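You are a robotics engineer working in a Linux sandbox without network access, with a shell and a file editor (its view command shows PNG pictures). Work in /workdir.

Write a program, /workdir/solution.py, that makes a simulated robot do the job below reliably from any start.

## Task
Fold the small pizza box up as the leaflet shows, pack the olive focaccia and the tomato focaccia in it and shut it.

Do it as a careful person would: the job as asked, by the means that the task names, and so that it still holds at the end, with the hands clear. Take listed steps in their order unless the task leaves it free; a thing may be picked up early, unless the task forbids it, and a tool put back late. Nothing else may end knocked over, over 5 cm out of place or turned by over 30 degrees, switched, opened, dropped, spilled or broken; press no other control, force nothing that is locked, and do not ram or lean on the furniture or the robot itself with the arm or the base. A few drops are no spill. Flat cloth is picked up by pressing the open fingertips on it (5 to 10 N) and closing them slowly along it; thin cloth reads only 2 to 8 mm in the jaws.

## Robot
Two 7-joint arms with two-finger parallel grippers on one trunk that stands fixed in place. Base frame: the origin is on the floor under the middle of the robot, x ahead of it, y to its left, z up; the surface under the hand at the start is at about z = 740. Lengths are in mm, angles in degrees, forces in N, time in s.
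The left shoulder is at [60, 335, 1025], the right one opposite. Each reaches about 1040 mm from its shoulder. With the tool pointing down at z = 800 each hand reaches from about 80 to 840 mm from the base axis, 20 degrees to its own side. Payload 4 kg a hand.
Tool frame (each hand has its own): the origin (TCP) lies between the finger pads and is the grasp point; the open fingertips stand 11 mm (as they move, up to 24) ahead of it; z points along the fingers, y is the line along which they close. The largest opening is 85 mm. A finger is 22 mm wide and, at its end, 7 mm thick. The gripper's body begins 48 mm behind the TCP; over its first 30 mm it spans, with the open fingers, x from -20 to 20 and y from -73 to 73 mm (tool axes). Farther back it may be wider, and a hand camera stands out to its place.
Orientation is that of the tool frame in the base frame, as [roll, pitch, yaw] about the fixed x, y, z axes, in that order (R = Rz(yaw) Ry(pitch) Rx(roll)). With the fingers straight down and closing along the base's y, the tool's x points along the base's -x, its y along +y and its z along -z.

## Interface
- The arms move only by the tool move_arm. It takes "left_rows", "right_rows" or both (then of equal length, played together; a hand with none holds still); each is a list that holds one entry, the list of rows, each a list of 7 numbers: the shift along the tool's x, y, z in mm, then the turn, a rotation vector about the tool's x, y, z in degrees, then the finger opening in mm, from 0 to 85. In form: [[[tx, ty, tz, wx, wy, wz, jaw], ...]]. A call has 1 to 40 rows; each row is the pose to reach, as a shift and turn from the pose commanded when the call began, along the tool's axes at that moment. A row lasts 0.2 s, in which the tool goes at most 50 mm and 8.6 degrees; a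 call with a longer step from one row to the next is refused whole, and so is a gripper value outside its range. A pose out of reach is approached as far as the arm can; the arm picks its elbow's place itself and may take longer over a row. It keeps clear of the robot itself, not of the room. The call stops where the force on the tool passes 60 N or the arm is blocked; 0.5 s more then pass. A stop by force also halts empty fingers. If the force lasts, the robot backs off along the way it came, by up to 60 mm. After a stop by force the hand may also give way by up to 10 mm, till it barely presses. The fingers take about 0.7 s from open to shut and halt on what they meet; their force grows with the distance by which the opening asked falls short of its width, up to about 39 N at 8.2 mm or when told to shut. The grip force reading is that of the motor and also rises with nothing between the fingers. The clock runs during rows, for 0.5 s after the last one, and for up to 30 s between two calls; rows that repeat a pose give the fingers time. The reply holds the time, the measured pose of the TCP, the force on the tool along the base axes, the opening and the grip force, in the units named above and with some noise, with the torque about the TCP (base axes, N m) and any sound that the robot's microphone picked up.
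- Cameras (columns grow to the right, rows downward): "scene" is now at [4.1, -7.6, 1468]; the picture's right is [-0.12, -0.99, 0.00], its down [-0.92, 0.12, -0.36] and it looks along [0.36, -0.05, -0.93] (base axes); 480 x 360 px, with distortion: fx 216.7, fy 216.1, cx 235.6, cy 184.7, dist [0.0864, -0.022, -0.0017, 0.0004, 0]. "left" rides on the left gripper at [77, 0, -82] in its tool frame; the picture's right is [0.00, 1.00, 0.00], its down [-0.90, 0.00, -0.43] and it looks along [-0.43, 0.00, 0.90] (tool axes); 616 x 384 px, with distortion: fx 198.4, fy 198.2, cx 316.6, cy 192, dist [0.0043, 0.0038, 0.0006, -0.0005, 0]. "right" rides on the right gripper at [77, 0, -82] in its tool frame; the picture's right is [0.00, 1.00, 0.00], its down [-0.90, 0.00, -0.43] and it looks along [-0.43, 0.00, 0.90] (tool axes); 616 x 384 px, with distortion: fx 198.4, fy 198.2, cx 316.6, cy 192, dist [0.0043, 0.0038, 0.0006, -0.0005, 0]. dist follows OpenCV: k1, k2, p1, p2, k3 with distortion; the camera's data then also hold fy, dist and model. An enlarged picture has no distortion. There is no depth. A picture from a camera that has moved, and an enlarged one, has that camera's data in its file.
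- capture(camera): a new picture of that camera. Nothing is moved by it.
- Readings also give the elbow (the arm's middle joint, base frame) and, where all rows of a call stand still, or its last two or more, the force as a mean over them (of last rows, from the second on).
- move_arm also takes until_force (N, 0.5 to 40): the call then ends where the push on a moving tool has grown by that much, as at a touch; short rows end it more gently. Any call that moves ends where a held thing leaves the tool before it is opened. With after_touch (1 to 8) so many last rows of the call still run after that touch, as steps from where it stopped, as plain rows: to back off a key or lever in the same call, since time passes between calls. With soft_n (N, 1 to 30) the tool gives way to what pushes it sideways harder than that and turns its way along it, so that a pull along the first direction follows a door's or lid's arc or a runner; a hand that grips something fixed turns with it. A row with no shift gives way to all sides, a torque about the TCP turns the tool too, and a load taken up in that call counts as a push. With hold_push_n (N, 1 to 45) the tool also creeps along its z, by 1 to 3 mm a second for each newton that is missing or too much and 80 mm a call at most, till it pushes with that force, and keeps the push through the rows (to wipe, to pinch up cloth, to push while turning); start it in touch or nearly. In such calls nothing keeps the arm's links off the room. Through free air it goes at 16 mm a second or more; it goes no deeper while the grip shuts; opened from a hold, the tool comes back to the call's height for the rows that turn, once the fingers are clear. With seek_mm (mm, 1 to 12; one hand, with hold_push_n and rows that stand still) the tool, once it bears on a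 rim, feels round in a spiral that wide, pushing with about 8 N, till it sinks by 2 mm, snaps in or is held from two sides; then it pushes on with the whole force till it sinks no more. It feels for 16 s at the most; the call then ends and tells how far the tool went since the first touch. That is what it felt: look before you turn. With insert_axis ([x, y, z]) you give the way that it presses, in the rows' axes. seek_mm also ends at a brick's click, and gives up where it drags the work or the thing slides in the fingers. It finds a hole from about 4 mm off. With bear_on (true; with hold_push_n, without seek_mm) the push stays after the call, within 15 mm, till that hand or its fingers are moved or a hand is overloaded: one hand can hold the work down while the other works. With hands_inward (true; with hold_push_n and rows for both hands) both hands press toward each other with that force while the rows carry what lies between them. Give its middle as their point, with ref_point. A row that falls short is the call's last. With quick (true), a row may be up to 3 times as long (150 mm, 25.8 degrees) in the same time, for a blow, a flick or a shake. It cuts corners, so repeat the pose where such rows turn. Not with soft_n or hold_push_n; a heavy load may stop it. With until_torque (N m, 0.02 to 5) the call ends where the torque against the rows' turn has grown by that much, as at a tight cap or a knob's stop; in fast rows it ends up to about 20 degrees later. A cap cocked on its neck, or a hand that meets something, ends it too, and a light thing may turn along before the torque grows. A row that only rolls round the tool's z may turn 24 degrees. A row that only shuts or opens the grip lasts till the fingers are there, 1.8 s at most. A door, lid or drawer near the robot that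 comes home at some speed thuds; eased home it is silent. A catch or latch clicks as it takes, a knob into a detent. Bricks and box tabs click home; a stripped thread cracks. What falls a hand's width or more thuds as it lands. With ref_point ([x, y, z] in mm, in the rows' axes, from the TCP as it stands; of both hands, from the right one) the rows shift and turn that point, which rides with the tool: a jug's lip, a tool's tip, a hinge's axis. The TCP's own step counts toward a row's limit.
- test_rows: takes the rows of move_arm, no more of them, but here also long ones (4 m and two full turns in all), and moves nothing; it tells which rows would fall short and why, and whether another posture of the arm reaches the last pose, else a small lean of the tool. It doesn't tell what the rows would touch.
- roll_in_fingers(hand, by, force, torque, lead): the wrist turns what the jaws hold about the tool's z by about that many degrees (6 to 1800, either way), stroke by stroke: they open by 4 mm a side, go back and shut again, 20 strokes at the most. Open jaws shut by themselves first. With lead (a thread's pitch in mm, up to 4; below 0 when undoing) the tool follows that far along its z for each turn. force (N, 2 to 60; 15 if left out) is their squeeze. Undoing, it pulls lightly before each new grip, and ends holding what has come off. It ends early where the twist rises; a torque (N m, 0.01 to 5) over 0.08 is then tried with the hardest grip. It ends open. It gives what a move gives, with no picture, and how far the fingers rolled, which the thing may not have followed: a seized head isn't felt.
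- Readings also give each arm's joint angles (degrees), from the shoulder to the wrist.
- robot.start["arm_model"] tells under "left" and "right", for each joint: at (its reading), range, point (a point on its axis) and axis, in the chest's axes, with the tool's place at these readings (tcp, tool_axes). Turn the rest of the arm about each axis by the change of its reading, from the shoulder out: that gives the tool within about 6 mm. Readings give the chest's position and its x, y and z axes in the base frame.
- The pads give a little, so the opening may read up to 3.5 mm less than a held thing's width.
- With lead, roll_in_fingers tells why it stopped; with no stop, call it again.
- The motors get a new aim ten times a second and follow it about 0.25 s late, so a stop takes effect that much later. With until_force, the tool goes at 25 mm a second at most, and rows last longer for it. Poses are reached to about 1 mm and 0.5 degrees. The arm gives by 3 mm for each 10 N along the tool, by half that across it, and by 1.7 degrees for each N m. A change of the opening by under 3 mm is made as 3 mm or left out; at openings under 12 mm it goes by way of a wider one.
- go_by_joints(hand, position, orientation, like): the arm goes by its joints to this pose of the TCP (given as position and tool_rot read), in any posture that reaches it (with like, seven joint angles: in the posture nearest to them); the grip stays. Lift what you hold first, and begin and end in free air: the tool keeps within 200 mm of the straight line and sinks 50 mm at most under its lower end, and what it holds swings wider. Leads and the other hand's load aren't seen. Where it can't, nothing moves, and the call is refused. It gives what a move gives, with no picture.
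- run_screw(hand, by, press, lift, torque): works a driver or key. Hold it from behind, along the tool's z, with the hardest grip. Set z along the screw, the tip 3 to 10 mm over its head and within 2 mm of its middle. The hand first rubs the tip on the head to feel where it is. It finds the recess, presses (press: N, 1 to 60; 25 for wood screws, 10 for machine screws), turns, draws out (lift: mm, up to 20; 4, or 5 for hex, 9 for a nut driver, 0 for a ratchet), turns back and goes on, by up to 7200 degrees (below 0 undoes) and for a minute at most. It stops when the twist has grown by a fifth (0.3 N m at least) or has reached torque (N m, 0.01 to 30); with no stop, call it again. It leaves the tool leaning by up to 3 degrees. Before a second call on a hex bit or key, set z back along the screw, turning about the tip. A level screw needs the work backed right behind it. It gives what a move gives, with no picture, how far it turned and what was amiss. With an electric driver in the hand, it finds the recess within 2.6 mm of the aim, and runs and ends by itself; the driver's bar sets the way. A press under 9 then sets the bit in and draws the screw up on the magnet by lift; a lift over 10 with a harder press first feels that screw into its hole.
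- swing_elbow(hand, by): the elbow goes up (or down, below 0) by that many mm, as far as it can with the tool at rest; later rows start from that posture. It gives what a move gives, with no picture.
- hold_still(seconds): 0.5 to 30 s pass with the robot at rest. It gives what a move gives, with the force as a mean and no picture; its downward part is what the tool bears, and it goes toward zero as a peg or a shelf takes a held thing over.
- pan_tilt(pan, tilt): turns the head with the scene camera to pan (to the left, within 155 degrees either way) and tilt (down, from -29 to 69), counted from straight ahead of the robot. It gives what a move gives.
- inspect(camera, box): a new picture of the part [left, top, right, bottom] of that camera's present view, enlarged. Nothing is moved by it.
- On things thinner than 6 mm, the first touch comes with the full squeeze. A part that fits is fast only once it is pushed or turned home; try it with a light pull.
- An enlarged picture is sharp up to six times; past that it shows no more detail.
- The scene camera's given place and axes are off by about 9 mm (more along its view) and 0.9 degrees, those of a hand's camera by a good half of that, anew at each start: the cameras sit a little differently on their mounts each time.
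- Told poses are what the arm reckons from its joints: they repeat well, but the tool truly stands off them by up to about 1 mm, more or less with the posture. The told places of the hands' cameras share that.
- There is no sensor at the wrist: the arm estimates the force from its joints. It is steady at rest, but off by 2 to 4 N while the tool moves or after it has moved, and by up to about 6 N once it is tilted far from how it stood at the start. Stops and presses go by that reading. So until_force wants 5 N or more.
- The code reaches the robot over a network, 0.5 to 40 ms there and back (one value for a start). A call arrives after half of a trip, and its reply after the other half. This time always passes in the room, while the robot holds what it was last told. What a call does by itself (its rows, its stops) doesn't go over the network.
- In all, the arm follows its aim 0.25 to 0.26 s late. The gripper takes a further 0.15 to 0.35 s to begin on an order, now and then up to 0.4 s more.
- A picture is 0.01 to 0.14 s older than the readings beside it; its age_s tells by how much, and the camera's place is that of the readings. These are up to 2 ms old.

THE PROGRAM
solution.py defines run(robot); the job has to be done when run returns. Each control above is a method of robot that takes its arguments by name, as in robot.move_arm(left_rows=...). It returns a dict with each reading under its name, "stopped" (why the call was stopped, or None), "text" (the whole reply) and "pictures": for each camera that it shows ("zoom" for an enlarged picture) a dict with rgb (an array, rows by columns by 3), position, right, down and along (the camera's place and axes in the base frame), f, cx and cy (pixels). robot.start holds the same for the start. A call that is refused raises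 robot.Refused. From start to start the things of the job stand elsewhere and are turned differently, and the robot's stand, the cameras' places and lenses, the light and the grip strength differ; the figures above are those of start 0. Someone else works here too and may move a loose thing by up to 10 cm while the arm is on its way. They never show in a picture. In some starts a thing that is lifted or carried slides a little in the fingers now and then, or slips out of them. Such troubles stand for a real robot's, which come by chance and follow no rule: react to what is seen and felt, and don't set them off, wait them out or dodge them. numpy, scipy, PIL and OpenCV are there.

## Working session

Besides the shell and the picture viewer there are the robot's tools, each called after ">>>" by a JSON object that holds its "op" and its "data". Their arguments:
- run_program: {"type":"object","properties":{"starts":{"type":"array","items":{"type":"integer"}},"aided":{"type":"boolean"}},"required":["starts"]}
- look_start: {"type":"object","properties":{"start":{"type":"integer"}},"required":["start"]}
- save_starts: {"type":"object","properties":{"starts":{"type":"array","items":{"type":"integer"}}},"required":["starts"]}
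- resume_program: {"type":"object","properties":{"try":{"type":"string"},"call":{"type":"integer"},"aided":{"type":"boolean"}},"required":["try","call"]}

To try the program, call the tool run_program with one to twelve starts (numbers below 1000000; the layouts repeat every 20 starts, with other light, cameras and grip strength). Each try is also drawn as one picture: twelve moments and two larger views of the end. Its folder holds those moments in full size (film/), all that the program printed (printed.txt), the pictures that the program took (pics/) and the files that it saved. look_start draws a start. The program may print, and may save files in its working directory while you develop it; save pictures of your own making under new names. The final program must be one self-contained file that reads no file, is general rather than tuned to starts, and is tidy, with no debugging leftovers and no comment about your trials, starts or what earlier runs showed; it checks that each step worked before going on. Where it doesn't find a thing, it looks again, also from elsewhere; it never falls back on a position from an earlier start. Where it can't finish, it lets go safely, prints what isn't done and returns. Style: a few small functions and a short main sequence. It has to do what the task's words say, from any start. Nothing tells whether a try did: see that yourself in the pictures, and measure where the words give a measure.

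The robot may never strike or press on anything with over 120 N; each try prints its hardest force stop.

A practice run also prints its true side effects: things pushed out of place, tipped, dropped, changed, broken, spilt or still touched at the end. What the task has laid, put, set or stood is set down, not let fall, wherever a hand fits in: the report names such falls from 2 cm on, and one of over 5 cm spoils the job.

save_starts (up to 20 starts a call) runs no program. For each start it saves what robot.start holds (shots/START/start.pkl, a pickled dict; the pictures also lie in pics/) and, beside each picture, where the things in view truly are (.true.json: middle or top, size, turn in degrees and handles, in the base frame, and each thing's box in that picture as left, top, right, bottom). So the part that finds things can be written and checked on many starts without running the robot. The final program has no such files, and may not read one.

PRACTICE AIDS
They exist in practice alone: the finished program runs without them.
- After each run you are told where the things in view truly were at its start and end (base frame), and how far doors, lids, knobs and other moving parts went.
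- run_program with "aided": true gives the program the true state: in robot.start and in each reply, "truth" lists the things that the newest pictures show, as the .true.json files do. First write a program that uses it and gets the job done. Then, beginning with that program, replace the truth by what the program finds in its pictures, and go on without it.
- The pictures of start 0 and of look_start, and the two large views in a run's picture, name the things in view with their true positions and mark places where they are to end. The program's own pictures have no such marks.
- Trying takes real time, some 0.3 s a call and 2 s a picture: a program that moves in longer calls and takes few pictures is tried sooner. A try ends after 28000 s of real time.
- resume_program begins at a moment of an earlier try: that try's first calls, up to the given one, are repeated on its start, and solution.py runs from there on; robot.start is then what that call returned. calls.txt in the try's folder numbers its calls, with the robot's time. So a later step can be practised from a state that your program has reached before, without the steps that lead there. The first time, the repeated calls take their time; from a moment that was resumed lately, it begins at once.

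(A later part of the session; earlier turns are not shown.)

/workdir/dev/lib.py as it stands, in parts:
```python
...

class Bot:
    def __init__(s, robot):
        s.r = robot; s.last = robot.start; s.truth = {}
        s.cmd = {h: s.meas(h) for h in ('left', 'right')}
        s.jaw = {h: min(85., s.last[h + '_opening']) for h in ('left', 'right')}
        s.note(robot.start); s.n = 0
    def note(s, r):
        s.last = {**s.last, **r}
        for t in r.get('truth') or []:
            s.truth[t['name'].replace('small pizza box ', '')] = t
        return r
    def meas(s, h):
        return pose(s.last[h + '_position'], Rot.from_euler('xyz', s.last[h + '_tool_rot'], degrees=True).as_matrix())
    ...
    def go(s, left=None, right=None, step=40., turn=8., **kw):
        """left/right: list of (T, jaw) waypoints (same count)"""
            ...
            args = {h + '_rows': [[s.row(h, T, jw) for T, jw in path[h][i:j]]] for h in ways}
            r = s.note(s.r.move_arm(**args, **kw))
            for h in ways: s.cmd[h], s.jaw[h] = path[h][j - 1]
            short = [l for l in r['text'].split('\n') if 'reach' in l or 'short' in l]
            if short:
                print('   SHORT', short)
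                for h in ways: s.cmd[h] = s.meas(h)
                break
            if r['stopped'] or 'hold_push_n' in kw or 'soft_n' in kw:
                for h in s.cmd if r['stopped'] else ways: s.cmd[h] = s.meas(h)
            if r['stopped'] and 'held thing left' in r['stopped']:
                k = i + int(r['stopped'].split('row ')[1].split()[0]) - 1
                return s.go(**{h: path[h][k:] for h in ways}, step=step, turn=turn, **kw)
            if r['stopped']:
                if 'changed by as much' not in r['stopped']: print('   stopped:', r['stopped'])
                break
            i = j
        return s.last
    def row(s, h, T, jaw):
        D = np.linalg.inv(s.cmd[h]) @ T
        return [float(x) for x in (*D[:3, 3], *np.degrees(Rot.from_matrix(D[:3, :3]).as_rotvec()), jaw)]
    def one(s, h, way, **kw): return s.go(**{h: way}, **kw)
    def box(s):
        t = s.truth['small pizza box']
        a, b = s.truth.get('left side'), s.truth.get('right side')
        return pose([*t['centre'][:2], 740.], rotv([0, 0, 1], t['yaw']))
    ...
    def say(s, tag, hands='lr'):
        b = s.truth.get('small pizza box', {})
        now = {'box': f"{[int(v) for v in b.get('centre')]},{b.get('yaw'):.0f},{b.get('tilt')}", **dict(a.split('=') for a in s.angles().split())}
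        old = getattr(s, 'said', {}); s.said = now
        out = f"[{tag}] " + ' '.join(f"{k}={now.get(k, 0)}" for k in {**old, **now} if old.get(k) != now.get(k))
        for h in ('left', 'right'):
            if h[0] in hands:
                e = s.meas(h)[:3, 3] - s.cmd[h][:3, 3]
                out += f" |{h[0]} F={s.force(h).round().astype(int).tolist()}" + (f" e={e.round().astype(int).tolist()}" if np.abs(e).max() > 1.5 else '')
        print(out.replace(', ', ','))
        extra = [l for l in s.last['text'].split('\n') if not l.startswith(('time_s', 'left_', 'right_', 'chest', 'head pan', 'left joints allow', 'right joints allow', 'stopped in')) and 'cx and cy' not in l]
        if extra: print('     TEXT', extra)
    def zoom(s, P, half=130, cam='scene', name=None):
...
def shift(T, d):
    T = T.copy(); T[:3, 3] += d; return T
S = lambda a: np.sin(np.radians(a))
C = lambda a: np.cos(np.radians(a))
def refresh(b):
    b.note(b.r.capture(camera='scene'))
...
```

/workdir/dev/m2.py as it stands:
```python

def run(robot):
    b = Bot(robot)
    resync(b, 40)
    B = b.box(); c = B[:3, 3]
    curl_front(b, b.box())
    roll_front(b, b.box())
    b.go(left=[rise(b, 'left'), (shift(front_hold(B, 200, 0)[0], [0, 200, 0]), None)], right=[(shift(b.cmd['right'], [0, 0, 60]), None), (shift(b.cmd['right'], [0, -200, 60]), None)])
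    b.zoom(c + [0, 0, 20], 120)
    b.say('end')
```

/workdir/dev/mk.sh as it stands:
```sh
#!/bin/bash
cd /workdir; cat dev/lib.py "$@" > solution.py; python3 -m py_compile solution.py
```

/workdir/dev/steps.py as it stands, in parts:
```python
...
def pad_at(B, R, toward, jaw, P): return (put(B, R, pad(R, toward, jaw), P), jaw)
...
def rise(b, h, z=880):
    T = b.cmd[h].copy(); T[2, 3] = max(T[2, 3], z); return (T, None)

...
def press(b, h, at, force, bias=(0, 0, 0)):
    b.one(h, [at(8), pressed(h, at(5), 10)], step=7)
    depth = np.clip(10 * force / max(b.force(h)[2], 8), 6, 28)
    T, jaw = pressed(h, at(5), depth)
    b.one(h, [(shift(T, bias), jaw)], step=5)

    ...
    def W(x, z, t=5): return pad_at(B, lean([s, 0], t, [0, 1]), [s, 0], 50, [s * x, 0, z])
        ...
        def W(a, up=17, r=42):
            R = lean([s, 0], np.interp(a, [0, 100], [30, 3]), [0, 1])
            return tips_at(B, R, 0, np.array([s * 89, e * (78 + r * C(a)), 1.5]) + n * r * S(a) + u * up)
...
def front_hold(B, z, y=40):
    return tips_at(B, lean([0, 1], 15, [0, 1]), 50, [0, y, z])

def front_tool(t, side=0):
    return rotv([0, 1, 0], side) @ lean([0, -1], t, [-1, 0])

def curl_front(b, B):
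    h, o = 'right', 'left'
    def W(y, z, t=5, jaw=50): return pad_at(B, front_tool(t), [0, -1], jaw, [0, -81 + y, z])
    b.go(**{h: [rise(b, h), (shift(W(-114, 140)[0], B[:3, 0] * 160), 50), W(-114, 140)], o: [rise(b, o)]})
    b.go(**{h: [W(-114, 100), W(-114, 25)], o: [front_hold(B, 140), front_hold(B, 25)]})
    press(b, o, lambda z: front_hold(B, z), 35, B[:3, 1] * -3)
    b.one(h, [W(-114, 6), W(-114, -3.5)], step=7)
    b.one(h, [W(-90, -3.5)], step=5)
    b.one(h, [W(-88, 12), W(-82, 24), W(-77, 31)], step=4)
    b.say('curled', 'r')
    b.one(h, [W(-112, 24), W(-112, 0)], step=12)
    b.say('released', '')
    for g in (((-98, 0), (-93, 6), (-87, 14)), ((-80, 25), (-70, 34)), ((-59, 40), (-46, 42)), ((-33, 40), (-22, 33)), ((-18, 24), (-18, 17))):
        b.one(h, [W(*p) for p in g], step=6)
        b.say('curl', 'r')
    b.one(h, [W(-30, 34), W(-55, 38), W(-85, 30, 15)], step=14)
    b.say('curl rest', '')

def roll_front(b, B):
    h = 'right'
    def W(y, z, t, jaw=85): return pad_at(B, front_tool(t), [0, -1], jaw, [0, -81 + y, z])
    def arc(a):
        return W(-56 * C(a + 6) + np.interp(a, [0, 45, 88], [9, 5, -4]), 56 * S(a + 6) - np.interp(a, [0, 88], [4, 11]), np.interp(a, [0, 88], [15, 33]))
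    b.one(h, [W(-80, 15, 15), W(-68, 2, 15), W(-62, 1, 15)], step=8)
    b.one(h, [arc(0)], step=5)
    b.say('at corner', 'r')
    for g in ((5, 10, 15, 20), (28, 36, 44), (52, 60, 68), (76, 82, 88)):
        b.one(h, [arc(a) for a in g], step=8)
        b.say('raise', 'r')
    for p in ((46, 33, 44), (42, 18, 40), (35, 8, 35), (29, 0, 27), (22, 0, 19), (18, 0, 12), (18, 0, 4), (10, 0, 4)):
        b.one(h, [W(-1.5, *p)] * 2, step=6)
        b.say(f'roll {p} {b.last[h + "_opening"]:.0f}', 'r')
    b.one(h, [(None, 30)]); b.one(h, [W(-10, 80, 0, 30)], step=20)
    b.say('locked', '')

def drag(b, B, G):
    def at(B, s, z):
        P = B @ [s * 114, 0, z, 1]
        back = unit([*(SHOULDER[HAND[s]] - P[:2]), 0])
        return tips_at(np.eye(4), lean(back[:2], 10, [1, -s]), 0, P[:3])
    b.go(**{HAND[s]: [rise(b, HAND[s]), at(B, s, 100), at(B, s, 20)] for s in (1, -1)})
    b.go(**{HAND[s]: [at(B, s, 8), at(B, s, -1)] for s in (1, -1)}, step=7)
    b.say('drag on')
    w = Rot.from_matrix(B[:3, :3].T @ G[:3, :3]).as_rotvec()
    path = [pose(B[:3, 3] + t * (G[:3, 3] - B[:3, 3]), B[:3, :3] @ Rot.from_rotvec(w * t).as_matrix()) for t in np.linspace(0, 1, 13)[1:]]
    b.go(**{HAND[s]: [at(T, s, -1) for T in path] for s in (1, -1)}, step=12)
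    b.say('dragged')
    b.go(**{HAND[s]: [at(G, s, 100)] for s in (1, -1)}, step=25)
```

>>> {"op": "resume_program", "data": {"try": "028_start8", "call": 52, "aided": true}}

```text
start 8: the program ran to its end; ended at 188 s after 37 calls; force stops 0; side effects: none; picture: runs/030_start8/film.png
truly, at the start (base frame, mm): small pizza box middle [515.0, 166.0, 741.0], turned -92.0 degrees; olive focaccia middle [566.0, -148.0, 758.0], turned 90.0 degrees; small pizza box inside top [517.0, 166.0, 743.0], turned -92.0 degrees; tomato focaccia middle [562.0, -64.0, 758.0], turned 94.0 degrees; focaccia board middle [564.0, -106.0, 744.0], turned 92.0 degrees; small pizza box left side middle [519.0, 280.0, 741.0], turned to 0.0 degrees (shut 90.0, open 0.0); small pizza box left front ear middle [412.0, 283.0, 741.0], turned to -0.0 degrees (shut 90.0, open 0.0); small pizza box front wall middle [409.0, 170.0, 741.0], turned to -0.0 degrees (shut 90.0, open 0.0); small pizza box wall top middle [381.0, 171.0, 741.0], turned to -0.0 degrees (shut 90.0, open 0.0); small pizza box left back ear middle [625.0, 276.0, 741.0], turned to 0.0 degrees (shut 90.0, open 0.0); small pizza box back wall middle [622.0, 162.0, 741.0], turned to -0.0 degrees (shut 90.0, open 0.0); small pizza box inner wall middle [354.0, 172.0, 741.0], turned to 0.0 degrees (shut 90.0, open 0.0); small pizza box right side middle [511.0, 52.0, 741.0], turned to 0.0 degrees (shut 90.0, open 0.0); small pizza box right front ear middle [404.0, 56.0, 741.0], turned to -0.0 degrees (shut 90.0, open 0.0); small pizza box right back ear middle [617.0, 49.0, 741.0], turned to 0.0 degrees (shut 90.0, open 0.0); small yellow t-shirt middle [698.0, -411.0, 772.0], its own corners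 (two of the hem, then the upper outer ends) [[619.0, -415.0, 741.0], [691.0, -407.0, 741.0], [747.0, -509.0, 741.0], [643.0, -334.0, 741.0]], the middle of its top edge [782.0, -434.0, 745.0], 21% lying open
truly, at the end (base frame, mm): small pizza box middle [508.0, 164.0, 742.0], turned -92.0 degrees; olive focaccia middle [566.0, -148.0, 758.0], turned 90.0 degrees; small pizza box inside top [510.0, 164.0, 743.0], turned -92.0 degrees; tomato focaccia middle [562.0, -64.0, 758.0], turned 94.0 degrees; small pizza box right side middle [505.0, 72.0, 766.0], turned to 82.0 degrees (shut 90.0, open 0.0); small pizza box right front ear middle [422.0, 104.0, 770.0], turned to 80.1 degrees (shut 90.0, open 0.0); focaccia board middle [564.0, -106.0, 744.0], turned 92.0 degrees; small pizza box left side middle [511.0, 256.0, 766.0], turned to 82.9 degrees (shut 90.0, open 0.0); small pizza box inner wall middle [417.0, 168.0, 797.0], turned to 33.6 degrees (shut 90.0, open 0.0); small pizza box right back ear middle [591.0, 95.0, 769.0], turned to 73.8 degrees (shut 90.0, open 0.0); small pizza box wall top middle [395.0, 169.0, 781.0], turned to 66.1 degrees (shut 90.0, open 0.0); small pizza box left back ear middle [597.0, 227.0, 769.0], turned to 71.9 degrees (shut 90.0, open 0.0); small pizza box front wall middle [410.0, 168.0, 760.0], turned to 48.2 degrees (shut 90.0, open 0.0); small pizza box left front ear middle [427.0, 231.0, 769.0], turned to 80.8 degrees (shut 90.0, open 0.0); small pizza box back wall middle [614.0, 161.0, 742.0], turned to 0.0 degrees (shut 90.0, open 0.0); pizza box leaflet middle [691.0, 597.0, 873.0], turned -81.0 degrees
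truly, parts that move: small pizza box left side turns from 90 (shut) to 0 (open) degrees: 0 at the start, 0 to 90.1 on the way, 82.9 at the end; small pizza box left front ear turns from 90 (shut) to 0 (open) degrees: -0 at the start, -0 to 103.1 on the way, 80.8 at the end; small pizza box front wall turns from 90 (shut) to 0 (open) degrees: -0 at the start, -0 to 88.7 on the way, 48.2 at the end; small pizza box wall top turns from 90 (shut) to 0 (open) degrees: -0 at the start, -0 to 130.9 on the way, 66.1 at the end; small pizza box left back ear turns from 90 (shut) to 0 (open) degrees: 0 at the start, 0 to 72.1 on the way, 71.9 at the end; small pizza box back wall turns from 90 (shut) to 0 (open) degrees: -0 at the start, -0 to -0 on the way, 0 at the end; small pizza box inner wall turns from 90 (shut) to 0 (open) degrees: 0 at the start, 0 to 62.9 on the way, 33.6 at the end; small pizza box right side turns from 90 (shut) to 0 (open) degrees: 0 at the start, 0 to 90.1 on the way, 82 at the end
[curled] box=[516,166,741],-92,0 IW=21 LBE=72 LFE=73 LS=76 RBE=74 RFE=72 RS=76 WT=21 |r F=[-14,-1,4] e=[-9,1,2]
[released] IW=5 WT=6
[curl] IW=14 WT=14 |r F=[-11,-2,2] e=[-6,0,1]
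[curl] box=[517,166,741],-92,0 IW=23 WT=36 FW=3 |r F=[-7,0,3] e=[-3,0,2]
[curl] FW=10 IW=22 WT=58 |r F=[-6,1,2] e=[-3,0,1]
[curl] FW=7 IW=20 LFE=77 LS=77 RFE=77 WT=106 |r F=[-5,0,2] e=[-2,0,1]
[curl] FW=0 IW=19 LFE=88 RFE=88 WT=131 |r F=[-3,0,4] e=[1,0,4]
[curl rest] IW=9 LFE=73 RFE=72 WT=65 FW=1
[at corner] box=[516,166,741],-92,0 FW=0 WT=75 |r F=[-8,-2,2] e=[-5,0,-1]
[raise] box=[517,166,741],-92,0 FW=17 |r F=[-10,0,-2] e=[-5,0,-3]
[raise] FW=43 |r F=[-9,-1,3] e=[-5,0,0]
[raise] FW=67 LFE=82 LS=75 RFE=83 RS=74 WT=69 |r F=[-8,-3,7] e=[-4,0,3]
[raise] FW=88 IW=8 LFE=103 RFE=104 RS=75 WT=55 |r F=[-5,0,4] e=[-3,1,0]
[roll (46,33,44) 44] box=[523,165,741],-92,0 FW=82 IW=9 LFE=95 LS=79 RFE=96 RS=79 WT=64 |r F=[-5,1,2]
[roll (42,18,40) 41] box=[524,165,741],-92,0 FW=83 IW=14 LFE=96 LS=85 RFE=98 RS=85 WT=77 |r F=[-1,1,6]
[roll (35,8,35) 35] box=[524,166,741],-92,0 FW=85 IW=18 LFE=89 LS=90 RFE=89 RS=90 WT=93 |r F=[-1,0,5] e=[2,1,3]
[roll (29,0,27) 27] box=[522,165,741],-92,0 FW=88 IW=39 LFE=90 RFE=90 WT=97 |r F=[1,0,4] e=[2,0,2]
[roll (22,0,19) 20] box=[521,165,741],-92,0 FW=89 IW=57 WT=98 |r F=[2,-1,6] e=[3,0,4]
[roll (18,0,12) 19] box=[519,165,741],-92,0 IW=62 WT=97 |r F=[2,-1,8] e=[3,0,5]
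[roll (18,0,4) 19] box=[514,165,741],-92,0 IW=63 |r F=[0,0,8] e=[2,0,6]
[roll (10,0,4) 19] WT=96 |r F=[-4,-6,21] e=[2,0,14]
[locked] box=[508,164,741],-92,0 FW=48 IW=34 LFE=81 LS=83 RFE=80 RS=82 WT=66
[end] box=[508,164,742],-92,0 |l F=[1,-2,0] |r F=[-2,1,0]
```

```bash
cd /workdir
python3 - <<'E'
s=open('/workdir/dev/lib.py').read()
old=s[s.index("            if r['stopped'] or 'hold_push_n'"):s.index("            if r['stopped']:\n")]
new='''            before = dict(s.cmd)
            if r['stopped'] or 'hold_push_n' in kw or 'soft_n' in kw:
                for h in s.cmd if r['stopped'] else ways: s.cmd[h] = s.meas(h)
            if r['stopped'] and 'held thing left' in r['stopped']:
                k = i + int(r['stopped'].split('row ')[1].split()[0]) - 1
                print('   (left tool)')
                return s.go(**{h: path[h][k:] if h in ways else [(before[h], None)] for h in s.cmd}, step=step, turn=turn, **kw)
'''
s=s.replace(old,new)
open('/workdir/dev/lib.py','w').write(s)
s=open('/workdir/dev/steps.py').read()
a=s.index("    for p in ((46, 33, 44)"); e=s.index("    b.one(h, [(None, 30)])")
s=s[:a]+'''    for p in ((46, 33, 44), (42, 18, 40), (35, 8, 35), (28, 0, 27), (28, 0, 19), (31, 0, 13), (34, 0, 9), (34, 0, 9, 3), (26, 0, 9, 3), (18, 0, 9, 3)):
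        b.one(h, [(W(-1.5, *p[:3])[0], p[-1])] * 2, step=6)
        b.say(f'roll {p} {b.last[h + "_opening"]:.0f}', 'r')
'''+s[e:]
open('/workdir/dev/steps.py','w').write(s)
E
dev/mk.sh dev/steps.py dev/m2.py; sed -n 53,90p runs/030_start8/calls.txt | tr '\n' ';'
```

```text
53 130.8 s move_arm;54 130.8 s capture;55 135.9 s move_arm;56 139.4 s move_arm;57 140.9 s move_arm;58 142.3 s move_arm;59 143.8 s move_arm;60 145.3 s move_arm;61 148.0 s move_arm;62 149.5 s move_arm;63 151.4 s move_arm;64 153.1 s move_arm;65 154.8 s move_arm;66 156.5 s move_arm;67 157.8 s move_arm;68 160.5 s move_arm;69 162.8 s move_arm;70 164.1 s move_arm;71 165.4 s move_arm;72 166.5 s move_arm;73 167.6 s move_arm;74 168.7 s move_arm;75 171.1 s move_arm;76 172.0 s move_arm;77 173.7 s move_arm;78 175.3 s move_arm;79 177.1 s move_arm;80 177.8 s move_arm;81 178.9 s move_arm;82 180.4 s move_arm;83 181.3 s move_arm;84 182.4 s move_arm;85 184.0 s move_arm;86 185.3 s move_arm;87 188.3 s move_arm;88 188.3 s capture;89 188.3 s inspect;
```

>>> {"op": "resume_program", "data": {"try": "028_start8", "call": 52, "aided": true}}

```text
start 8: the program ran to its end; ended at 190 s after 38 calls; force stops 0; side effects: none; picture: runs/031_start8/film.png
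truly, at the start (base frame, mm): small pizza box middle [515.0, 166.0, 741.0], turned -92.0 degrees; olive focaccia middle [566.0, -148.0, 758.0], turned 90.0 degrees; small pizza box inside top [517.0, 166.0, 743.0], turned -92.0 degrees; tomato focaccia middle [562.0, -64.0, 758.0], turned 94.0 degrees; focaccia board middle [564.0, -106.0, 744.0], turned 92.0 degrees; small pizza box left side middle [519.0, 280.0, 741.0], turned to 0.0 degrees (shut 90.0, open 0.0); small pizza box left front ear middle [412.0, 283.0, 741.0], turned to -0.0 degrees (shut 90.0, open 0.0); small pizza box front wall middle [409.0, 170.0, 741.0], turned to -0.0 degrees (shut 90.0, open 0.0); small pizza box wall top middle [381.0, 171.0, 741.0], turned to -0.0 degrees (shut 90.0, open 0.0); small pizza box left back ear middle [625.0, 276.0, 741.0], turned to 0.0 degrees (shut 90.0, open 0.0); small pizza box back wall middle [622.0, 162.0, 741.0], turned to -0.0 degrees (shut 90.0, open 0.0); small pizza box inner wall middle [354.0, 172.0, 741.0], turned to 0.0 degrees (shut 90.0, open 0.0); small pizza box right side middle [511.0, 52.0, 741.0], turned to 0.0 degrees (shut 90.0, open 0.0); small pizza box right front ear middle [404.0, 56.0, 741.0], turned to -0.0 degrees (shut 90.0, open 0.0); small pizza box right back ear middle [617.0, 49.0, 741.0], turned to 0.0 degrees (shut 90.0, open 0.0); small yellow t-shirt middle [698.0, -411.0, 772.0], its own corners (two of the hem, then the upper outer ends) [[619.0, -415.0, 741.0], [691.0, -407.0, 741.0], [747.0, -509.0, 741.0], [643.0, -334.0, 741.0]], the middle of its top edge [782.0, -434.0, 745.0], 21% lying open
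truly, at the end (base frame, mm): small pizza box middle [512.0, 167.0, 742.0], turned -92.0 degrees; olive focaccia middle [566.0, -148.0, 758.0], turned 90.0 degrees; small pizza box inside top [514.0, 167.0, 743.0], turned -92.0 degrees; tomato focaccia middle [562.0, -64.0, 758.0], turned 94.0 degrees; small pizza box right side middle [509.0, 74.0, 766.0], turned to 82.0 degrees (shut 90.0, open 0.0); small pizza box right front ear middle [427.0, 106.0, 770.0], turned to 80.8 degrees (shut 90.0, open 0.0); focaccia board middle [564.0, -106.0, 744.0], turned 92.0 degrees; small pizza box left side middle [515.0, 259.0, 766.0], turned to 83.0 degrees (shut 90.0, open 0.0); small pizza box inner wall middle [412.0, 170.0, 804.0], turned to 67.8 degrees (shut 90.0, open 0.0); small pizza box wall top middle [398.0, 170.0, 783.0], turned to 10.8 degrees (shut 90.0, open 0.0); small pizza box right back ear middle [596.0, 98.0, 769.0], turned to 74.1 degrees (shut 90.0, open 0.0); small pizza box front wall middle [415.0, 170.0, 761.0], turned to 50.7 degrees (shut 90.0, open 0.0); small pizza box left back ear middle [601.0, 230.0, 769.0], turned to 72.1 degrees (shut 90.0, open 0.0); small pizza box left front ear middle [432.0, 233.0, 769.0], turned to 81.6 degrees (shut 90.0, open 0.0); small pizza box back wall middle [618.0, 163.0, 742.0], turned to 0.0 degrees (shut 90.0, open 0.0); pizza box leaflet middle [691.0, 597.0, 873.0], turned -81.0 degrees
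truly, parts that move: small pizza box left side turns from 90 (shut) to 0 (open) degrees: 0 at the start, 0 to 83 on the way, 83 at the end; small pizza box left front ear turns from 90 (shut) to 0 (open) degrees: -0 at the start, -0 to 100.6 on the way, 81.6 at the end; small pizza box front wall turns from 90 (shut) to 0 (open) degrees: -0 at the start, -0 to 92.5 on the way, 50.7 at the end; small pizza box wall top turns from 90 (shut) to 0 (open) degrees: -0 at the start, -0 to 25.3 on the way, 10.8 at the end; small pizza box left back ear turns from 90 (shut) to 0 (open) degrees: 0 at the start, 0 to 72.1 on the way, 72.1 at the end; small pizza box back wall turns from 90 (shut) to 0 (open) degrees: -0 at the start, -0 to -0 on the way, 0 at the end; small pizza box inner wall turns from 90 (shut) to 0 (open) degrees: 0 at the start, 0 to 134.6 on the way, 67.8 at the end; small pizza box right side turns from 90 (shut) to 0 (open) degrees: 0 at the start, 0 to 83.5 on the way, 82 at the end
[curled] box=[515,166,741],-92,0 IW=24 LBE=72 LFE=73 LS=76 RBE=74 RFE=72 RS=76 WT=19 |r F=[-15,-1,6] e=[-10,1,2]
[released] IW=7 WT=5
[curl] IW=17 WT=13 |r F=[-11,-3,2] e=[-7,-1,0]
[curl] IW=38 WT=23 FW=4 |r F=[-6,1,2] e=[-3,0,1]
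[curl] FW=10 IW=63 WT=25 |r F=[-7,1,2] e=[-3,0,1]
[curl] FW=9 IW=109 LFE=75 RFE=75 |r F=[-6,1,2] e=[-3,1,1]
[curl] FW=0 IW=135 LFE=80 RFE=80 WT=23 |r F=[-4,0,3] e=[-1,1,2]
[curl rest] IW=67 LFE=73 RFE=72 WT=11
[at corner] IW=69 |r F=[-14,-3,3] e=[-10,0,-1]
[raise] IW=70 WT=14 FW=16 |r F=[-14,-2,1] e=[-10,1,-2]
[raise] FW=44 IW=68 |r F=[-12,-2,6] e=[-7,1,1]
[raise] FW=69 LFE=83 LS=75 RFE=82 RS=74 WT=11 |r F=[-6,-1,0] e=[-2,-1,-1]
[raise] FW=88 IW=63 LFE=93 RFE=94 WT=10 |r F=[-5,-1,3] e=[-2,0,0]
[roll (46,33,44) 44] IW=64 LFE=94 WT=9 |r F=[-5,0,2]
[roll (42,18,40) 40] FW=92 IW=71 LFE=100 LS=76 RFE=101 RS=76 WT=8 |r F=[-4,-2,12] e=[2,0,8]
[roll (35,8,35) 37] IW=80 LS=78 RS=78 |r F=[-4,-3,23] e=[4,0,17]
[roll (28,0,27) 36] IW=82 LFE=101 LS=79 RFE=102 RS=79 WT=10 |r F=[-2,-8,34] e=[7,0,25]
[roll (28,0,19) 27] IW=85 LFE=100 LS=80 RS=80 |r F=[-2,-7,34] e=[7,1,25]
[roll (31,0,13) 21] IW=87 RFE=101 RS=81 |r F=[-2,-5,29] e=[6,1,22]
[roll (34,0,9) 16] IW=90 LFE=99 LS=81 RFE=100 RS=82 WT=11 |r F=[-2,-5,26] e=[6,1,19]
[roll (34,0,9,3) 15] IW=91 LS=82 WT=12 |r F=[-3,-5,27] e=[5,1,19]
[roll (26,0,9,3) 13] FW=91 IW=94 LFE=98 LS=83 RFE=99 RS=83 WT=13 |r F=[-6,-9,37] e=[4,1,27]
[roll (18,0,9,3) 12] IW=96 LFE=97 RS=84 |r F=[-9,-13,48] e=[4,1,34]
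[locked] FW=51 IW=68 LFE=82 RFE=81 RS=82 WT=11
   (left tool)
[end] box=[512,167,742],-92,0 |l F=[0,-2,1] |r F=[-1,0,0]
```

```bash
cd /workdir
python3 - <<'E'
s=open('/workdir/dev/steps.py').read()
a=s.index("    for p in ((46, 33, 44)"); e=s.index("    b.one(h, [(None, 30)])")
s=s[:a]+'''    for p in ((-3, 46, 33, 44), (-9, 42, 18, 40), (-9, 35, 8, 34), (-7, 28, 0, 27), (-4, 28, 0, 19), (-1.5, 31, 0, 13), (-1.5, 34, 0, 9), (-1.5, 34, 0, 9, 3), (-1.5, 26, 0, 9, 3), (-1.5, 18, 0, 9, 3)):
        b.one(h, [(W(*p[:4])[0], p[-1])] * 2, step=6)
        b.say(f'roll {p} {b.last[h + "_opening"]:.0f}', 'r')
'''+s[e:]
open('/workdir/dev/steps.py','w').write(s)
E
cat > dev/m4.py <<'E'

def run(robot):
    b = Bot(robot)
    refresh(b)
    B = b.box(); c = B[:3, 3]
    b.go(left=[front_hold(B, 15)] * 3, right=[(None, None)])
    for h in b.cmd: b.cmd[h] = b.meas(h)
    press(b, 'left', lambda z: front_hold(B, z), 35, B[:3, 1] * -3)
    roll_front(b, b.box())
    b.go(left=[rise(b, 'left'), (shift(front_hold(B, 200, 0)[0], [0, 200, 0]), None)], right=[(shift(b.cmd['right'], [0, 0, 60]), None), (shift(b.cmd['right'], [0, -200, 60]), None)])
    b.zoom(c + [0, 0, 20], 120)
    b.say('end')
E
sed -i 's/b.go(left=\[front_hold(B, 15)\] \* 3/b.go(left=[front_hold(B, 40)] * 3/' dev/m4.py
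dev/mk.sh dev/steps.py dev/m4.py; sed -n 53,72p runs/031_start8/calls.txt | tr '\n' ';'
```

```text
53 130.8 s move_arm;54 130.8 s capture;55 135.9 s move_arm;56 139.4 s move_arm;57 140.9 s move_arm;58 142.3 s move_arm;59 143.8 s move_arm;60 145.3 s move_arm;61 148.0 s move_arm;62 149.5 s move_arm;63 151.4 s move_arm;64 153.1 s move_arm;65 154.9 s move_arm;66 156.6 s move_arm;67 157.9 s move_arm;68 160.5 s move_arm;69 163.0 s move_arm;70 164.3 s move_arm;71 165.6 s move_arm;72 166.7 s move_arm;
```

>>> {"op": "resume_program", "data": {"try": "031_start8", "call": 68, "aided": true}}

```text
start 8: the program ran to its end; ended at 197 s after 28 calls; force stops 0; side effects: none; picture: runs/032_start8/film.png
truly, at the start (base frame, mm): small pizza box middle [515.0, 166.0, 741.0], turned -92.0 degrees; olive focaccia middle [566.0, -148.0, 758.0], turned 90.0 degrees; small pizza box inside top [517.0, 166.0, 743.0], turned -92.0 degrees; tomato focaccia middle [562.0, -64.0, 758.0], turned 94.0 degrees; focaccia board middle [564.0, -106.0, 744.0], turned 92.0 degrees; small pizza box left side middle [519.0, 280.0, 741.0], turned to 0.0 degrees (shut 90.0, open 0.0); small pizza box left front ear middle [412.0, 283.0, 741.0], turned to -0.0 degrees (shut 90.0, open 0.0); small pizza box front wall middle [409.0, 170.0, 741.0], turned to -0.0 degrees (shut 90.0, open 0.0); small pizza box wall top middle [381.0, 171.0, 741.0], turned to -0.0 degrees (shut 90.0, open 0.0); small pizza box left back ear middle [625.0, 276.0, 741.0], turned to 0.0 degrees (shut 90.0, open 0.0); small pizza box back wall middle [622.0, 162.0, 741.0], turned to -0.0 degrees (shut 90.0, open 0.0); small pizza box inner wall middle [354.0, 172.0, 741.0], turned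 to 0.0 degrees (shut 90.0, open 0.0); small pizza box right side middle [511.0, 52.0, 741.0], turned to 0.0 degrees (shut 90.0, open 0.0); small pizza box right front ear middle [404.0, 56.0, 741.0], turned to -0.0 degrees (shut 90.0, open 0.0); small pizza box right back ear middle [617.0, 49.0, 741.0], turned to 0.0 degrees (shut 90.0, open 0.0); small yellow t-shirt middle [698.0, -411.0, 772.0], its own corners (two of the hem, then the upper outer ends) [[619.0, -415.0, 741.0], [691.0, -407.0, 741.0], [747.0, -509.0, 741.0], [643.0, -334.0, 741.0]], the middle of its top edge [782.0, -434.0, 745.0], 21% lying open
truly, at the end (base frame, mm): small pizza box middle [515.0, 167.0, 742.0], turned -92.0 degrees; olive focaccia middle [566.0, -148.0, 758.0], turned 90.0 degrees; small pizza box inside top [517.0, 167.0, 743.0], turned -92.0 degrees; tomato focaccia middle [562.0, -64.0, 758.0], turned 94.0 degrees; small pizza box right side middle [512.0, 75.0, 766.0], turned to 82.0 degrees (shut 90.0, open 0.0); small pizza box right front ear middle [430.0, 106.0, 770.0], turned to 80.4 degrees (shut 90.0, open 0.0); focaccia board middle [564.0, -106.0, 744.0], turned 92.0 degrees; small pizza box left side middle [518.0, 259.0, 766.0], turned to 82.9 degrees (shut 90.0, open 0.0); small pizza box inner wall middle [418.0, 170.0, 800.0], turned to 70.3 degrees (shut 90.0, open 0.0); small pizza box wall top middle [400.0, 171.0, 782.0], turned to 22.0 degrees (shut 90.0, open 0.0); small pizza box right back ear middle [598.0, 98.0, 769.0], turned to 74.0 degrees (shut 90.0, open 0.0); small pizza box left front ear middle [435.0, 233.0, 769.0], turned to 81.2 degrees (shut 90.0, open 0.0); small pizza box front wall middle [417.0, 170.0, 760.0], turned to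 49.3 degrees (shut 90.0, open 0.0); small pizza box left back ear middle [604.0, 230.0, 769.0], turned to 72.0 degrees (shut 90.0, open 0.0); small pizza box back wall middle [621.0, 163.0, 742.0], turned to 0.0 degrees (shut 90.0, open 0.0); pizza box leaflet middle [691.0, 597.0, 873.0], turned -81.0 degrees
truly, parts that move: small pizza box left side turns from 90 (shut) to 0 (open) degrees: 0 at the start, 0 to 87.2 on the way, 82.9 at the end; small pizza box left front ear turns from 90 (shut) to 0 (open) degrees: -0 at the start, -0 to 92.8 on the way, 81.2 at the end; small pizza box front wall turns from 90 (shut) to 0 (open) degrees: -0 at the start, -0 to 90.5 on the way, 49.3 at the end; small pizza box wall top turns from 90 (shut) to 0 (open) degrees: -0 at the start, -0 to 46 on the way, 22 at the end; small pizza box left back ear turns from 90 (shut) to 0 (open) degrees: 0 at the start, 0 to 72.1 on the way, 72 at the end; small pizza box back wall turns from 90 (shut) to 0 (open) degrees: -0 at the start, -0 to -0 on the way, 0 at the end; small pizza box inner wall turns from 90 (shut) to 0 (open) degrees: 0 at the start, 0 to 134.6 on the way, 70.3 at the end; small pizza box right side turns from 90 (shut) to 0 (open) degrees: 0 at the start, 0 to 87.2 on the way, 82 at the end
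   (left tool)
[at corner] box=[513,167,741],-92,0 IW=69 LBE=72 LFE=73 LS=76 RBE=74 RFE=72 RS=76 WT=11 |r F=[-16,-2,4] e=[-10,1,-1]
[raise] WT=14 FW=16 |r F=[-14,-1,1] e=[-10,1,-2]
[raise] FW=41 |r F=[-14,-2,7] e=[-9,1,3]
[raise] box=[514,167,741],-92,0 FW=68 IW=68 LFE=82 LS=75 RFE=82 RS=74 WT=11 |r F=[-5,0,1] e=[-3,0,-1]
[raise] FW=88 IW=64 LFE=93 RFE=94 WT=10 |r F=[-4,-1,2] e=[-2,0,1]
[roll (-3,46,33,44) 44] FW=86 IW=65 LFE=90 RFE=92 |r F=[-4,0,1]
[roll (-9,42,18,40) 39] FW=87 IW=74 LFE=92 LS=76 RFE=93 RS=75 WT=8 |r F=[-1,-4,13] e=[4,-1,10]
   (left tool)
[roll (-9,35,8,34) 35] box=[517,167,741],-92,0 FW=86 IW=95 LFE=89 LS=80 RFE=89 RS=80 WT=10 |r F=[4,-1,13] e=[6,1,10]
[roll (-7,28,0,27) 28] FW=89 IW=114 LFE=90 LS=84 RFE=90 RS=84 WT=20 |r F=[3,-2,10] e=[5,1,7]
[roll (-4,28,0,19) 22] FW=90 IW=117 LS=85 RS=85 WT=23 |r F=[5,0,8] e=[6,1,6]
[roll (-1.5,31,0,13) 20] IW=120 WT=25 |r F=[4,1,4] e=[6,1,3]
[roll (-1.5,34,0,9) 18] box=[516,167,741],-92,0 IW=123 LS=86 RS=86 WT=28 |r F=[6,2,-1] e=[6,0,0]
[roll (-1.5,34,0,9,3) 16] IW=125 WT=29 |r F=[5,2,0] e=[6,0,0]
[roll (-1.5,26,0,9,3) 14] IW=126 LS=87 RS=87 WT=36 |r F=[2,-2,10] e=[5,0,7]
[roll (-1.5,18,0,9,3) 12] IW=124 WT=46 |r F=[-1,-5,19] e=[4,0,13]
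[locked] FW=50 IW=70 LFE=81 LS=83 RFE=80 RS=82 WT=22
   (left tool)
[end] box=[515,167,742],-92,0 FW=49 |l F=[0,0,0] |r F=[-2,1,1]
```

```bash
cd /workdir
python3 - <<'E'
s=open('/workdir/dev/steps.py').read()
a=s.index("    for g in (((-98, 0)"); e=s.index("    b.say('curl rest'")
s=s[:a]+'''    for g in (((-98, 0), (-93, 6), (-87, 14)), ((-80, 25), (-70, 34)), ((-59, 40), (-46, 42), (-37, 40)), ((-62, 25), (-70, 11)), ((-48, 11),), ((-38, 11),), ((-28, 11),)):
        b.one(h, [W(*p) for p in g], step=6)
        b.say(f'curl {g[-1]}', 'r')
    b.one(h, [W(-55, 14), W(-80, 15, 15)], step=14)
'''+s[e:]
open('/workdir/dev/steps.py','w').write(s)
E
dev/mk.sh dev/steps.py dev/m2.py
```

```text
(no output)
```

>>> {"op": "resume_program", "data": {"try": "028_start8", "call": 52, "aided": true}}

```text
start 8: the program ran to its end; ended at 193 s after 41 calls; force stops 0; side effects: none; picture: runs/033_start8/film.png
truly, at the start (base frame, mm): small pizza box middle [515.0, 166.0, 741.0], turned -92.0 degrees; olive focaccia middle [566.0, -148.0, 758.0], turned 90.0 degrees; small pizza box inside top [517.0, 166.0, 743.0], turned -92.0 degrees; tomato focaccia middle [562.0, -64.0, 758.0], turned 94.0 degrees; focaccia board middle [564.0, -106.0, 744.0], turned 92.0 degrees; small pizza box left side middle [519.0, 280.0, 741.0], turned to 0.0 degrees (shut 90.0, open 0.0); small pizza box left front ear middle [412.0, 283.0, 741.0], turned to -0.0 degrees (shut 90.0, open 0.0); small pizza box front wall middle [409.0, 170.0, 741.0], turned to -0.0 degrees (shut 90.0, open 0.0); small pizza box wall top middle [381.0, 171.0, 741.0], turned to -0.0 degrees (shut 90.0, open 0.0); small pizza box left back ear middle [625.0, 276.0, 741.0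], turned to 0.0 degrees (shut 90.0, open 0.0); small pizza box back wall middle [622.0, 162.0, 741.0], turned to -0.0 degrees (shut 90.0, open 0.0); small pizza box inner wall middle [354.0, 172.0, 741.0], turned to 0.0 degrees (shut 90.0, open 0.0); small pizza box right side middle [511.0, 52.0, 741.0], turned to 0.0 degrees (shut 90.0, open 0.0); small pizza box right front ear middle [404.0, 56.0, 741.0], turned to -0.0 degrees (shut 90.0, open 0.0); small pizza box right back ear middle [617.0, 49.0, 741.0], turned to 0.0 degrees (shut 90.0, open 0.0); small yellow t-shirt middle [698.0, -411.0, 772.0], its own corners (two of the hem, then the upper outer ends) [[619.0, -415.0, 741.0], [691.0, -407.0, 741.0], [747.0, -509.0, 741.0], [643.0, -334.0, 741.0]], the middle of its top edge [782.0, -434.0, 745.0], 21% lying open
truly, at the end (base frame, mm): small pizza box middle [513.0, 166.0, 742.0], turned -92.0 degrees; olive focaccia middle [566.0, -148.0, 758.0], turned 90.0 degrees; small pizza box inside top [515.0, 166.0, 743.0], turned -92.0 degrees; tomato focaccia middle [562.0, -64.0, 758.0], turned 94.0 degrees; small pizza box right side middle [510.0, 74.0, 766.0], turned to 82.0 degrees (shut 90.0, open 0.0); small pizza box right front ear middle [428.0, 105.0, 770.0], turned to 80.0 degrees (shut 90.0, open 0.0); focaccia board middle [564.0, -106.0, 744.0], turned 92.0 degrees; small pizza box left side middle [516.0, 258.0, 766.0], turned to 82.9 degrees (shut 90.0, open 0.0); small pizza box inner wall middle [421.0, 169.0, 797.0], turned to 34.9 degrees (shut 90.0, open 0.0); small pizza box wall top middle [400.0, 170.0, 781.0], turned to 63.9 degrees (shut 90.0, open 0.0); small pizza box right back ear middle [597.0, 97.0, 769.0], turned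 to 74.0 degrees (shut 90.0, open 0.0); small pizza box left back ear middle [601.0, 230.0, 769.0], turned to 72.0 degrees (shut 90.0, open 0.0); small pizza box front wall middle [415.0, 169.0, 760.0], turned to 48.0 degrees (shut 90.0, open 0.0); small pizza box left front ear middle [432.0, 232.0, 769.0], turned to 80.8 degrees (shut 90.0, open 0.0); small pizza box back wall middle [619.0, 163.0, 742.0], turned to 0.0 degrees (shut 90.0, open 0.0); pizza box leaflet middle [691.0, 597.0, 873.0], turned -81.0 degrees
truly, parts that move: small pizza box left side turns from 90 (shut) to 0 (open) degrees: 0 at the start, 0 to 90.1 on the way, 82.9 at the end; small pizza box left front ear turns from 90 (shut) to 0 (open) degrees: -0 at the start, -0 to 107.2 on the way, 80.8 at the end; small pizza box front wall turns from 90 (shut) to 0 (open) degrees: -0 at the start, -0 to 90.2 on the way, 48 at the end; small pizza box wall top turns from 90 (shut) to 0 (open) degrees: -0 at the start, -0 to 128.2 on the way, 63.9 at the end; small pizza box left back ear turns from 90 (shut) to 0 (open) degrees: 0 at the start, 0 to 72.1 on the way, 72 at the end; small pizza box back wall turns from 90 (shut) to 0 (open) degrees: -0 at the start, -0 to 0.3 on the way, 0 at the end; small pizza box inner wall turns from 90 (shut) to 0 (open) degrees: 0 at the start, 0 to 63 on the way, 34.9 at the end; small pizza box right side turns from 90 (shut) to 0 (open) degrees: 0 at the start, 0 to 90.4 on the way, 82 at the end
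[curled] box=[516,166,741],-92,0 IW=22 LBE=72 LFE=73 LS=76 RBE=74 RFE=72 RS=76 WT=20 |r F=[-15,-2,5] e=[-10,1,1]
[released] IW=6 WT=5
[curl (-87,14)] IW=14 WT=13 |r F=[-11,-3,1] e=[-7,0,0]
[curl (-70,34)] IW=24 WT=35 FW=3 |r F=[-7,0,3] e=[-4,0,1]
[curl (-37,40)] FW=8 IW=23 WT=77 |r F=[-6,0,1] e=[-2,1,1]
[curl (-70,11)] FW=0 IW=13 WT=50 |r F=[-3,0,1]
[curl (-48,11)] IW=16 WT=64 FW=4 |r F=[-7,-1,3] e=[-3,-1,1]
[curl (-38,11)] FW=3 IW=14 WT=77 |r F=[-14,-1,3] e=[-10,0,0]
[curl (-28,11)] box=[517,166,741],-92,0 FW=0 LFE=84 RFE=84 WT=128 |r F=[-11,0,4] e=[-6,1,1]
[curl rest] IW=10 LFE=73 RFE=72 WT=63
[at corner] WT=74 |r F=[-10,-1,1] e=[-5,0,0]
[raise] FW=18 |r F=[-8,0,-1] e=[-5,0,-2]
[raise] FW=42 |r F=[-9,-3,3] e=[-5,0,0]
[raise] FW=66 IW=9 LFE=82 LS=75 RFE=83 RS=74 WT=69 |r F=[-7,-2,8] e=[-3,0,3]
[raise] FW=90 LFE=107 LS=76 RFE=108 RS=75 WT=56 |r F=[-6,1,5] e=[-2,0,2]
[roll (-3,46,33,44) 45] FW=88 LFE=102 LS=77 RFE=102 RS=77 WT=55 |r F=[-4,1,4]
[roll (-9,42,18,40) 41] FW=86 IW=14 LFE=101 LS=84 RS=84 WT=74 |r F=[-3,0,4] e=[1,0,2]
[roll (-9,35,8,34) 33] FW=84 IW=19 LFE=89 LS=90 RFE=91 RS=90 WT=91 |r F=[0,0,6] e=[1,0,5]
   (left tool)
[roll (-7,28,0,27) 28] FW=88 IW=39 LFE=90 RFE=90 WT=98 |r F=[0,-2,6] e=[2,0,3]
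[roll (-4,28,0,19) 21] IW=53 |r F=[1,0,2]
[roll (-1.5,31,0,13) 17] box=[516,166,741],-92,0 FW=89 IW=62 WT=97 |r F=[0,0,-3] e=[0,0,-2]
[roll (-1.5,34,0,9) 17] box=[516,166,742],-92,0 IW=63 |r F=[3,0,-7] e=[2,-1,-4]
[roll (-1.5,34,0,9,3) 17] box=[516,165,742],-92,0 WT=96 |r F=[3,0,-6] e=[1,-1,-4]
[roll (-1.5,26,0,9,3) 17] box=[516,166,741],-92,0 |r F=[-1,-4,4] e=[1,-1,3]
[roll (-1.5,18,0,9,3) 17]  |r F=[-4,-8,16] e=[1,-1,11]
[locked] FW=48 IW=35 LFE=81 LS=83 RFE=80 RS=82 WT=64
   (left tool)
[end] box=[513,166,742],-92,0 |l F=[1,-1,0] |r F=[-1,0,0]
```

```bash
cd /workdir
python3 - <<'E'
s=open('/workdir/dev/lib.py').read()
s=s.replace("class Bot:\n",'''class Count:
    def __init__(s, robot, n): s.robot, s.n, s.start, s.Refused = robot, n, robot.start, robot.Refused
    def __getattr__(s, name):
        def call(**kw):
            s.n += 1
            return getattr(s.robot, name)(**kw)
        return call

class Bot:
''')
s=s.replace("        s.r = robot; s.last","        s.r = Count(robot, RESUME.get('n', 0)); s.last")
s=s.replace("        s.note(robot.start); s.n = 0\n",'''        s.note(robot.start); s.n = 0
        if 'cmd' in RESUME: s.cmd, s.jaw = {h: np.array(v) for h, v in RESUME['cmd'].items()}, RESUME['jaw']
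    def log(s):
        with open('cmdlog.txt', 'a') as f: f.write(json.dumps({'n': s.r.n, 'cmd': {h: v.tolist() for h, v in s.cmd.items()}, 'jaw': s.jaw}) + '\\n')
''')
s=s.replace("            i = j\n        return s.last","            i = j\n        s.log()\n        return s.last")
s=s.replace('out = f"[{tag}] " +','out = f"{s.r.n}[{tag}] " +')
open('/workdir/dev/lib.py','w').write(s)
E
cat > dev/mk.sh <<'E'
#!/bin/bash
cd /workdir
python3 - "$R" > /tmp/res.py <<'P'
import sys,glob,json
r={}
if sys.argv[1]:
    run,n=sys.argv[1].split(':'); n=int(n); r={'n':n}
    for f in glob.glob(f'/workdir/runs/{int(run):03d}_*/cmdlog.txt'):
        for l in open(f):
            d=json.loads(l)
            if d['n']<=n: r={**d,'n':n}
    print('cmd found' if 'cmd' in r else 'NO cmd', file=sys.stderr)
print('RESUME =',r)
P
cat /tmp/res.py dev/lib.py "$@" > solution.py; python3 -m py_compile solution.py
E
python3 - <<'E'
s=open('/workdir/dev/steps.py').read()
a=s.index("    for p in ((-3, 46, 33, 44)"); e=s.index("def drag")
s=s[:a]+'''    for p in ((-3, 46, 33, 44), (-9, 42, 18, 40), (-9, 35, 8, 34), (-7, 28, 0, 30)):
        b.one(h, [W(*p)] * 2, step=6)
        b.say(f'roll {p} {b.last[h + "_opening"]:.0f}', 'r')

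def lock_front(b, B):
    h = 'right'
    def W(z, t, jaw, ask=None):
        y = -1.5 + min(0, (52 - z) * S(t) / C(t))
        return (pad_at(B, front_tool(t), [0, -1], jaw, [0, -81 + y, z])[0], jaw if ask is None else ask)
    for p in ((22, -12, 30), (22, -12, 22), (22, -12, 16, 10), (22, -6, 13, 5), (22, 0, 9, 0), (22, 5, 9, 0), (22, 0, 9, 0), (12, 0, 9, 0)):
        b.one(h, [W(*p)] * 3, step=6)
        b.say(f'lock {p} {b.last[h + "_opening"]:.0f}', 'r')
    b.one(h, [(None, 30)]); b.one(h, [W(80, 0, 30)], step=20)
    b.say('locked', '')

'''+s[e:]
open('/workdir/dev/steps.py','w').write(s)
s=open('/workdir/dev/m4.py').read()
s=s.replace("    roll_front(b, b.box())\n","    roll_front(b, b.box())\n    lock_front(b, b.box())\n")
open('/workdir/dev/m4.py','w').write(s)
E
sed -i 's/    roll_front(b, b.box())$/    roll_front(b, b.box()); lock_front(b, b.box())/' dev/m2.py
R=33:70 dev/mk.sh dev/steps.py dev/m4.py; sed -n 60,75p runs/033_start8/calls.txt | tr '\n' ';'
```

```text
60 145.3 s move_arm;61 148.1 s move_arm;62 149.6 s move_arm;63 151.5 s move_arm;64 153.2 s move_arm;65 155.3 s move_arm;66 157.4 s move_arm;67 158.7 s move_arm;68 159.6 s move_arm;69 160.5 s move_arm;70 162.0 s move_arm;71 163.9 s move_arm;72 165.2 s move_arm;73 166.5 s move_arm;74 167.6 s move_arm;75 168.7 s move_arm;NO cmd
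```

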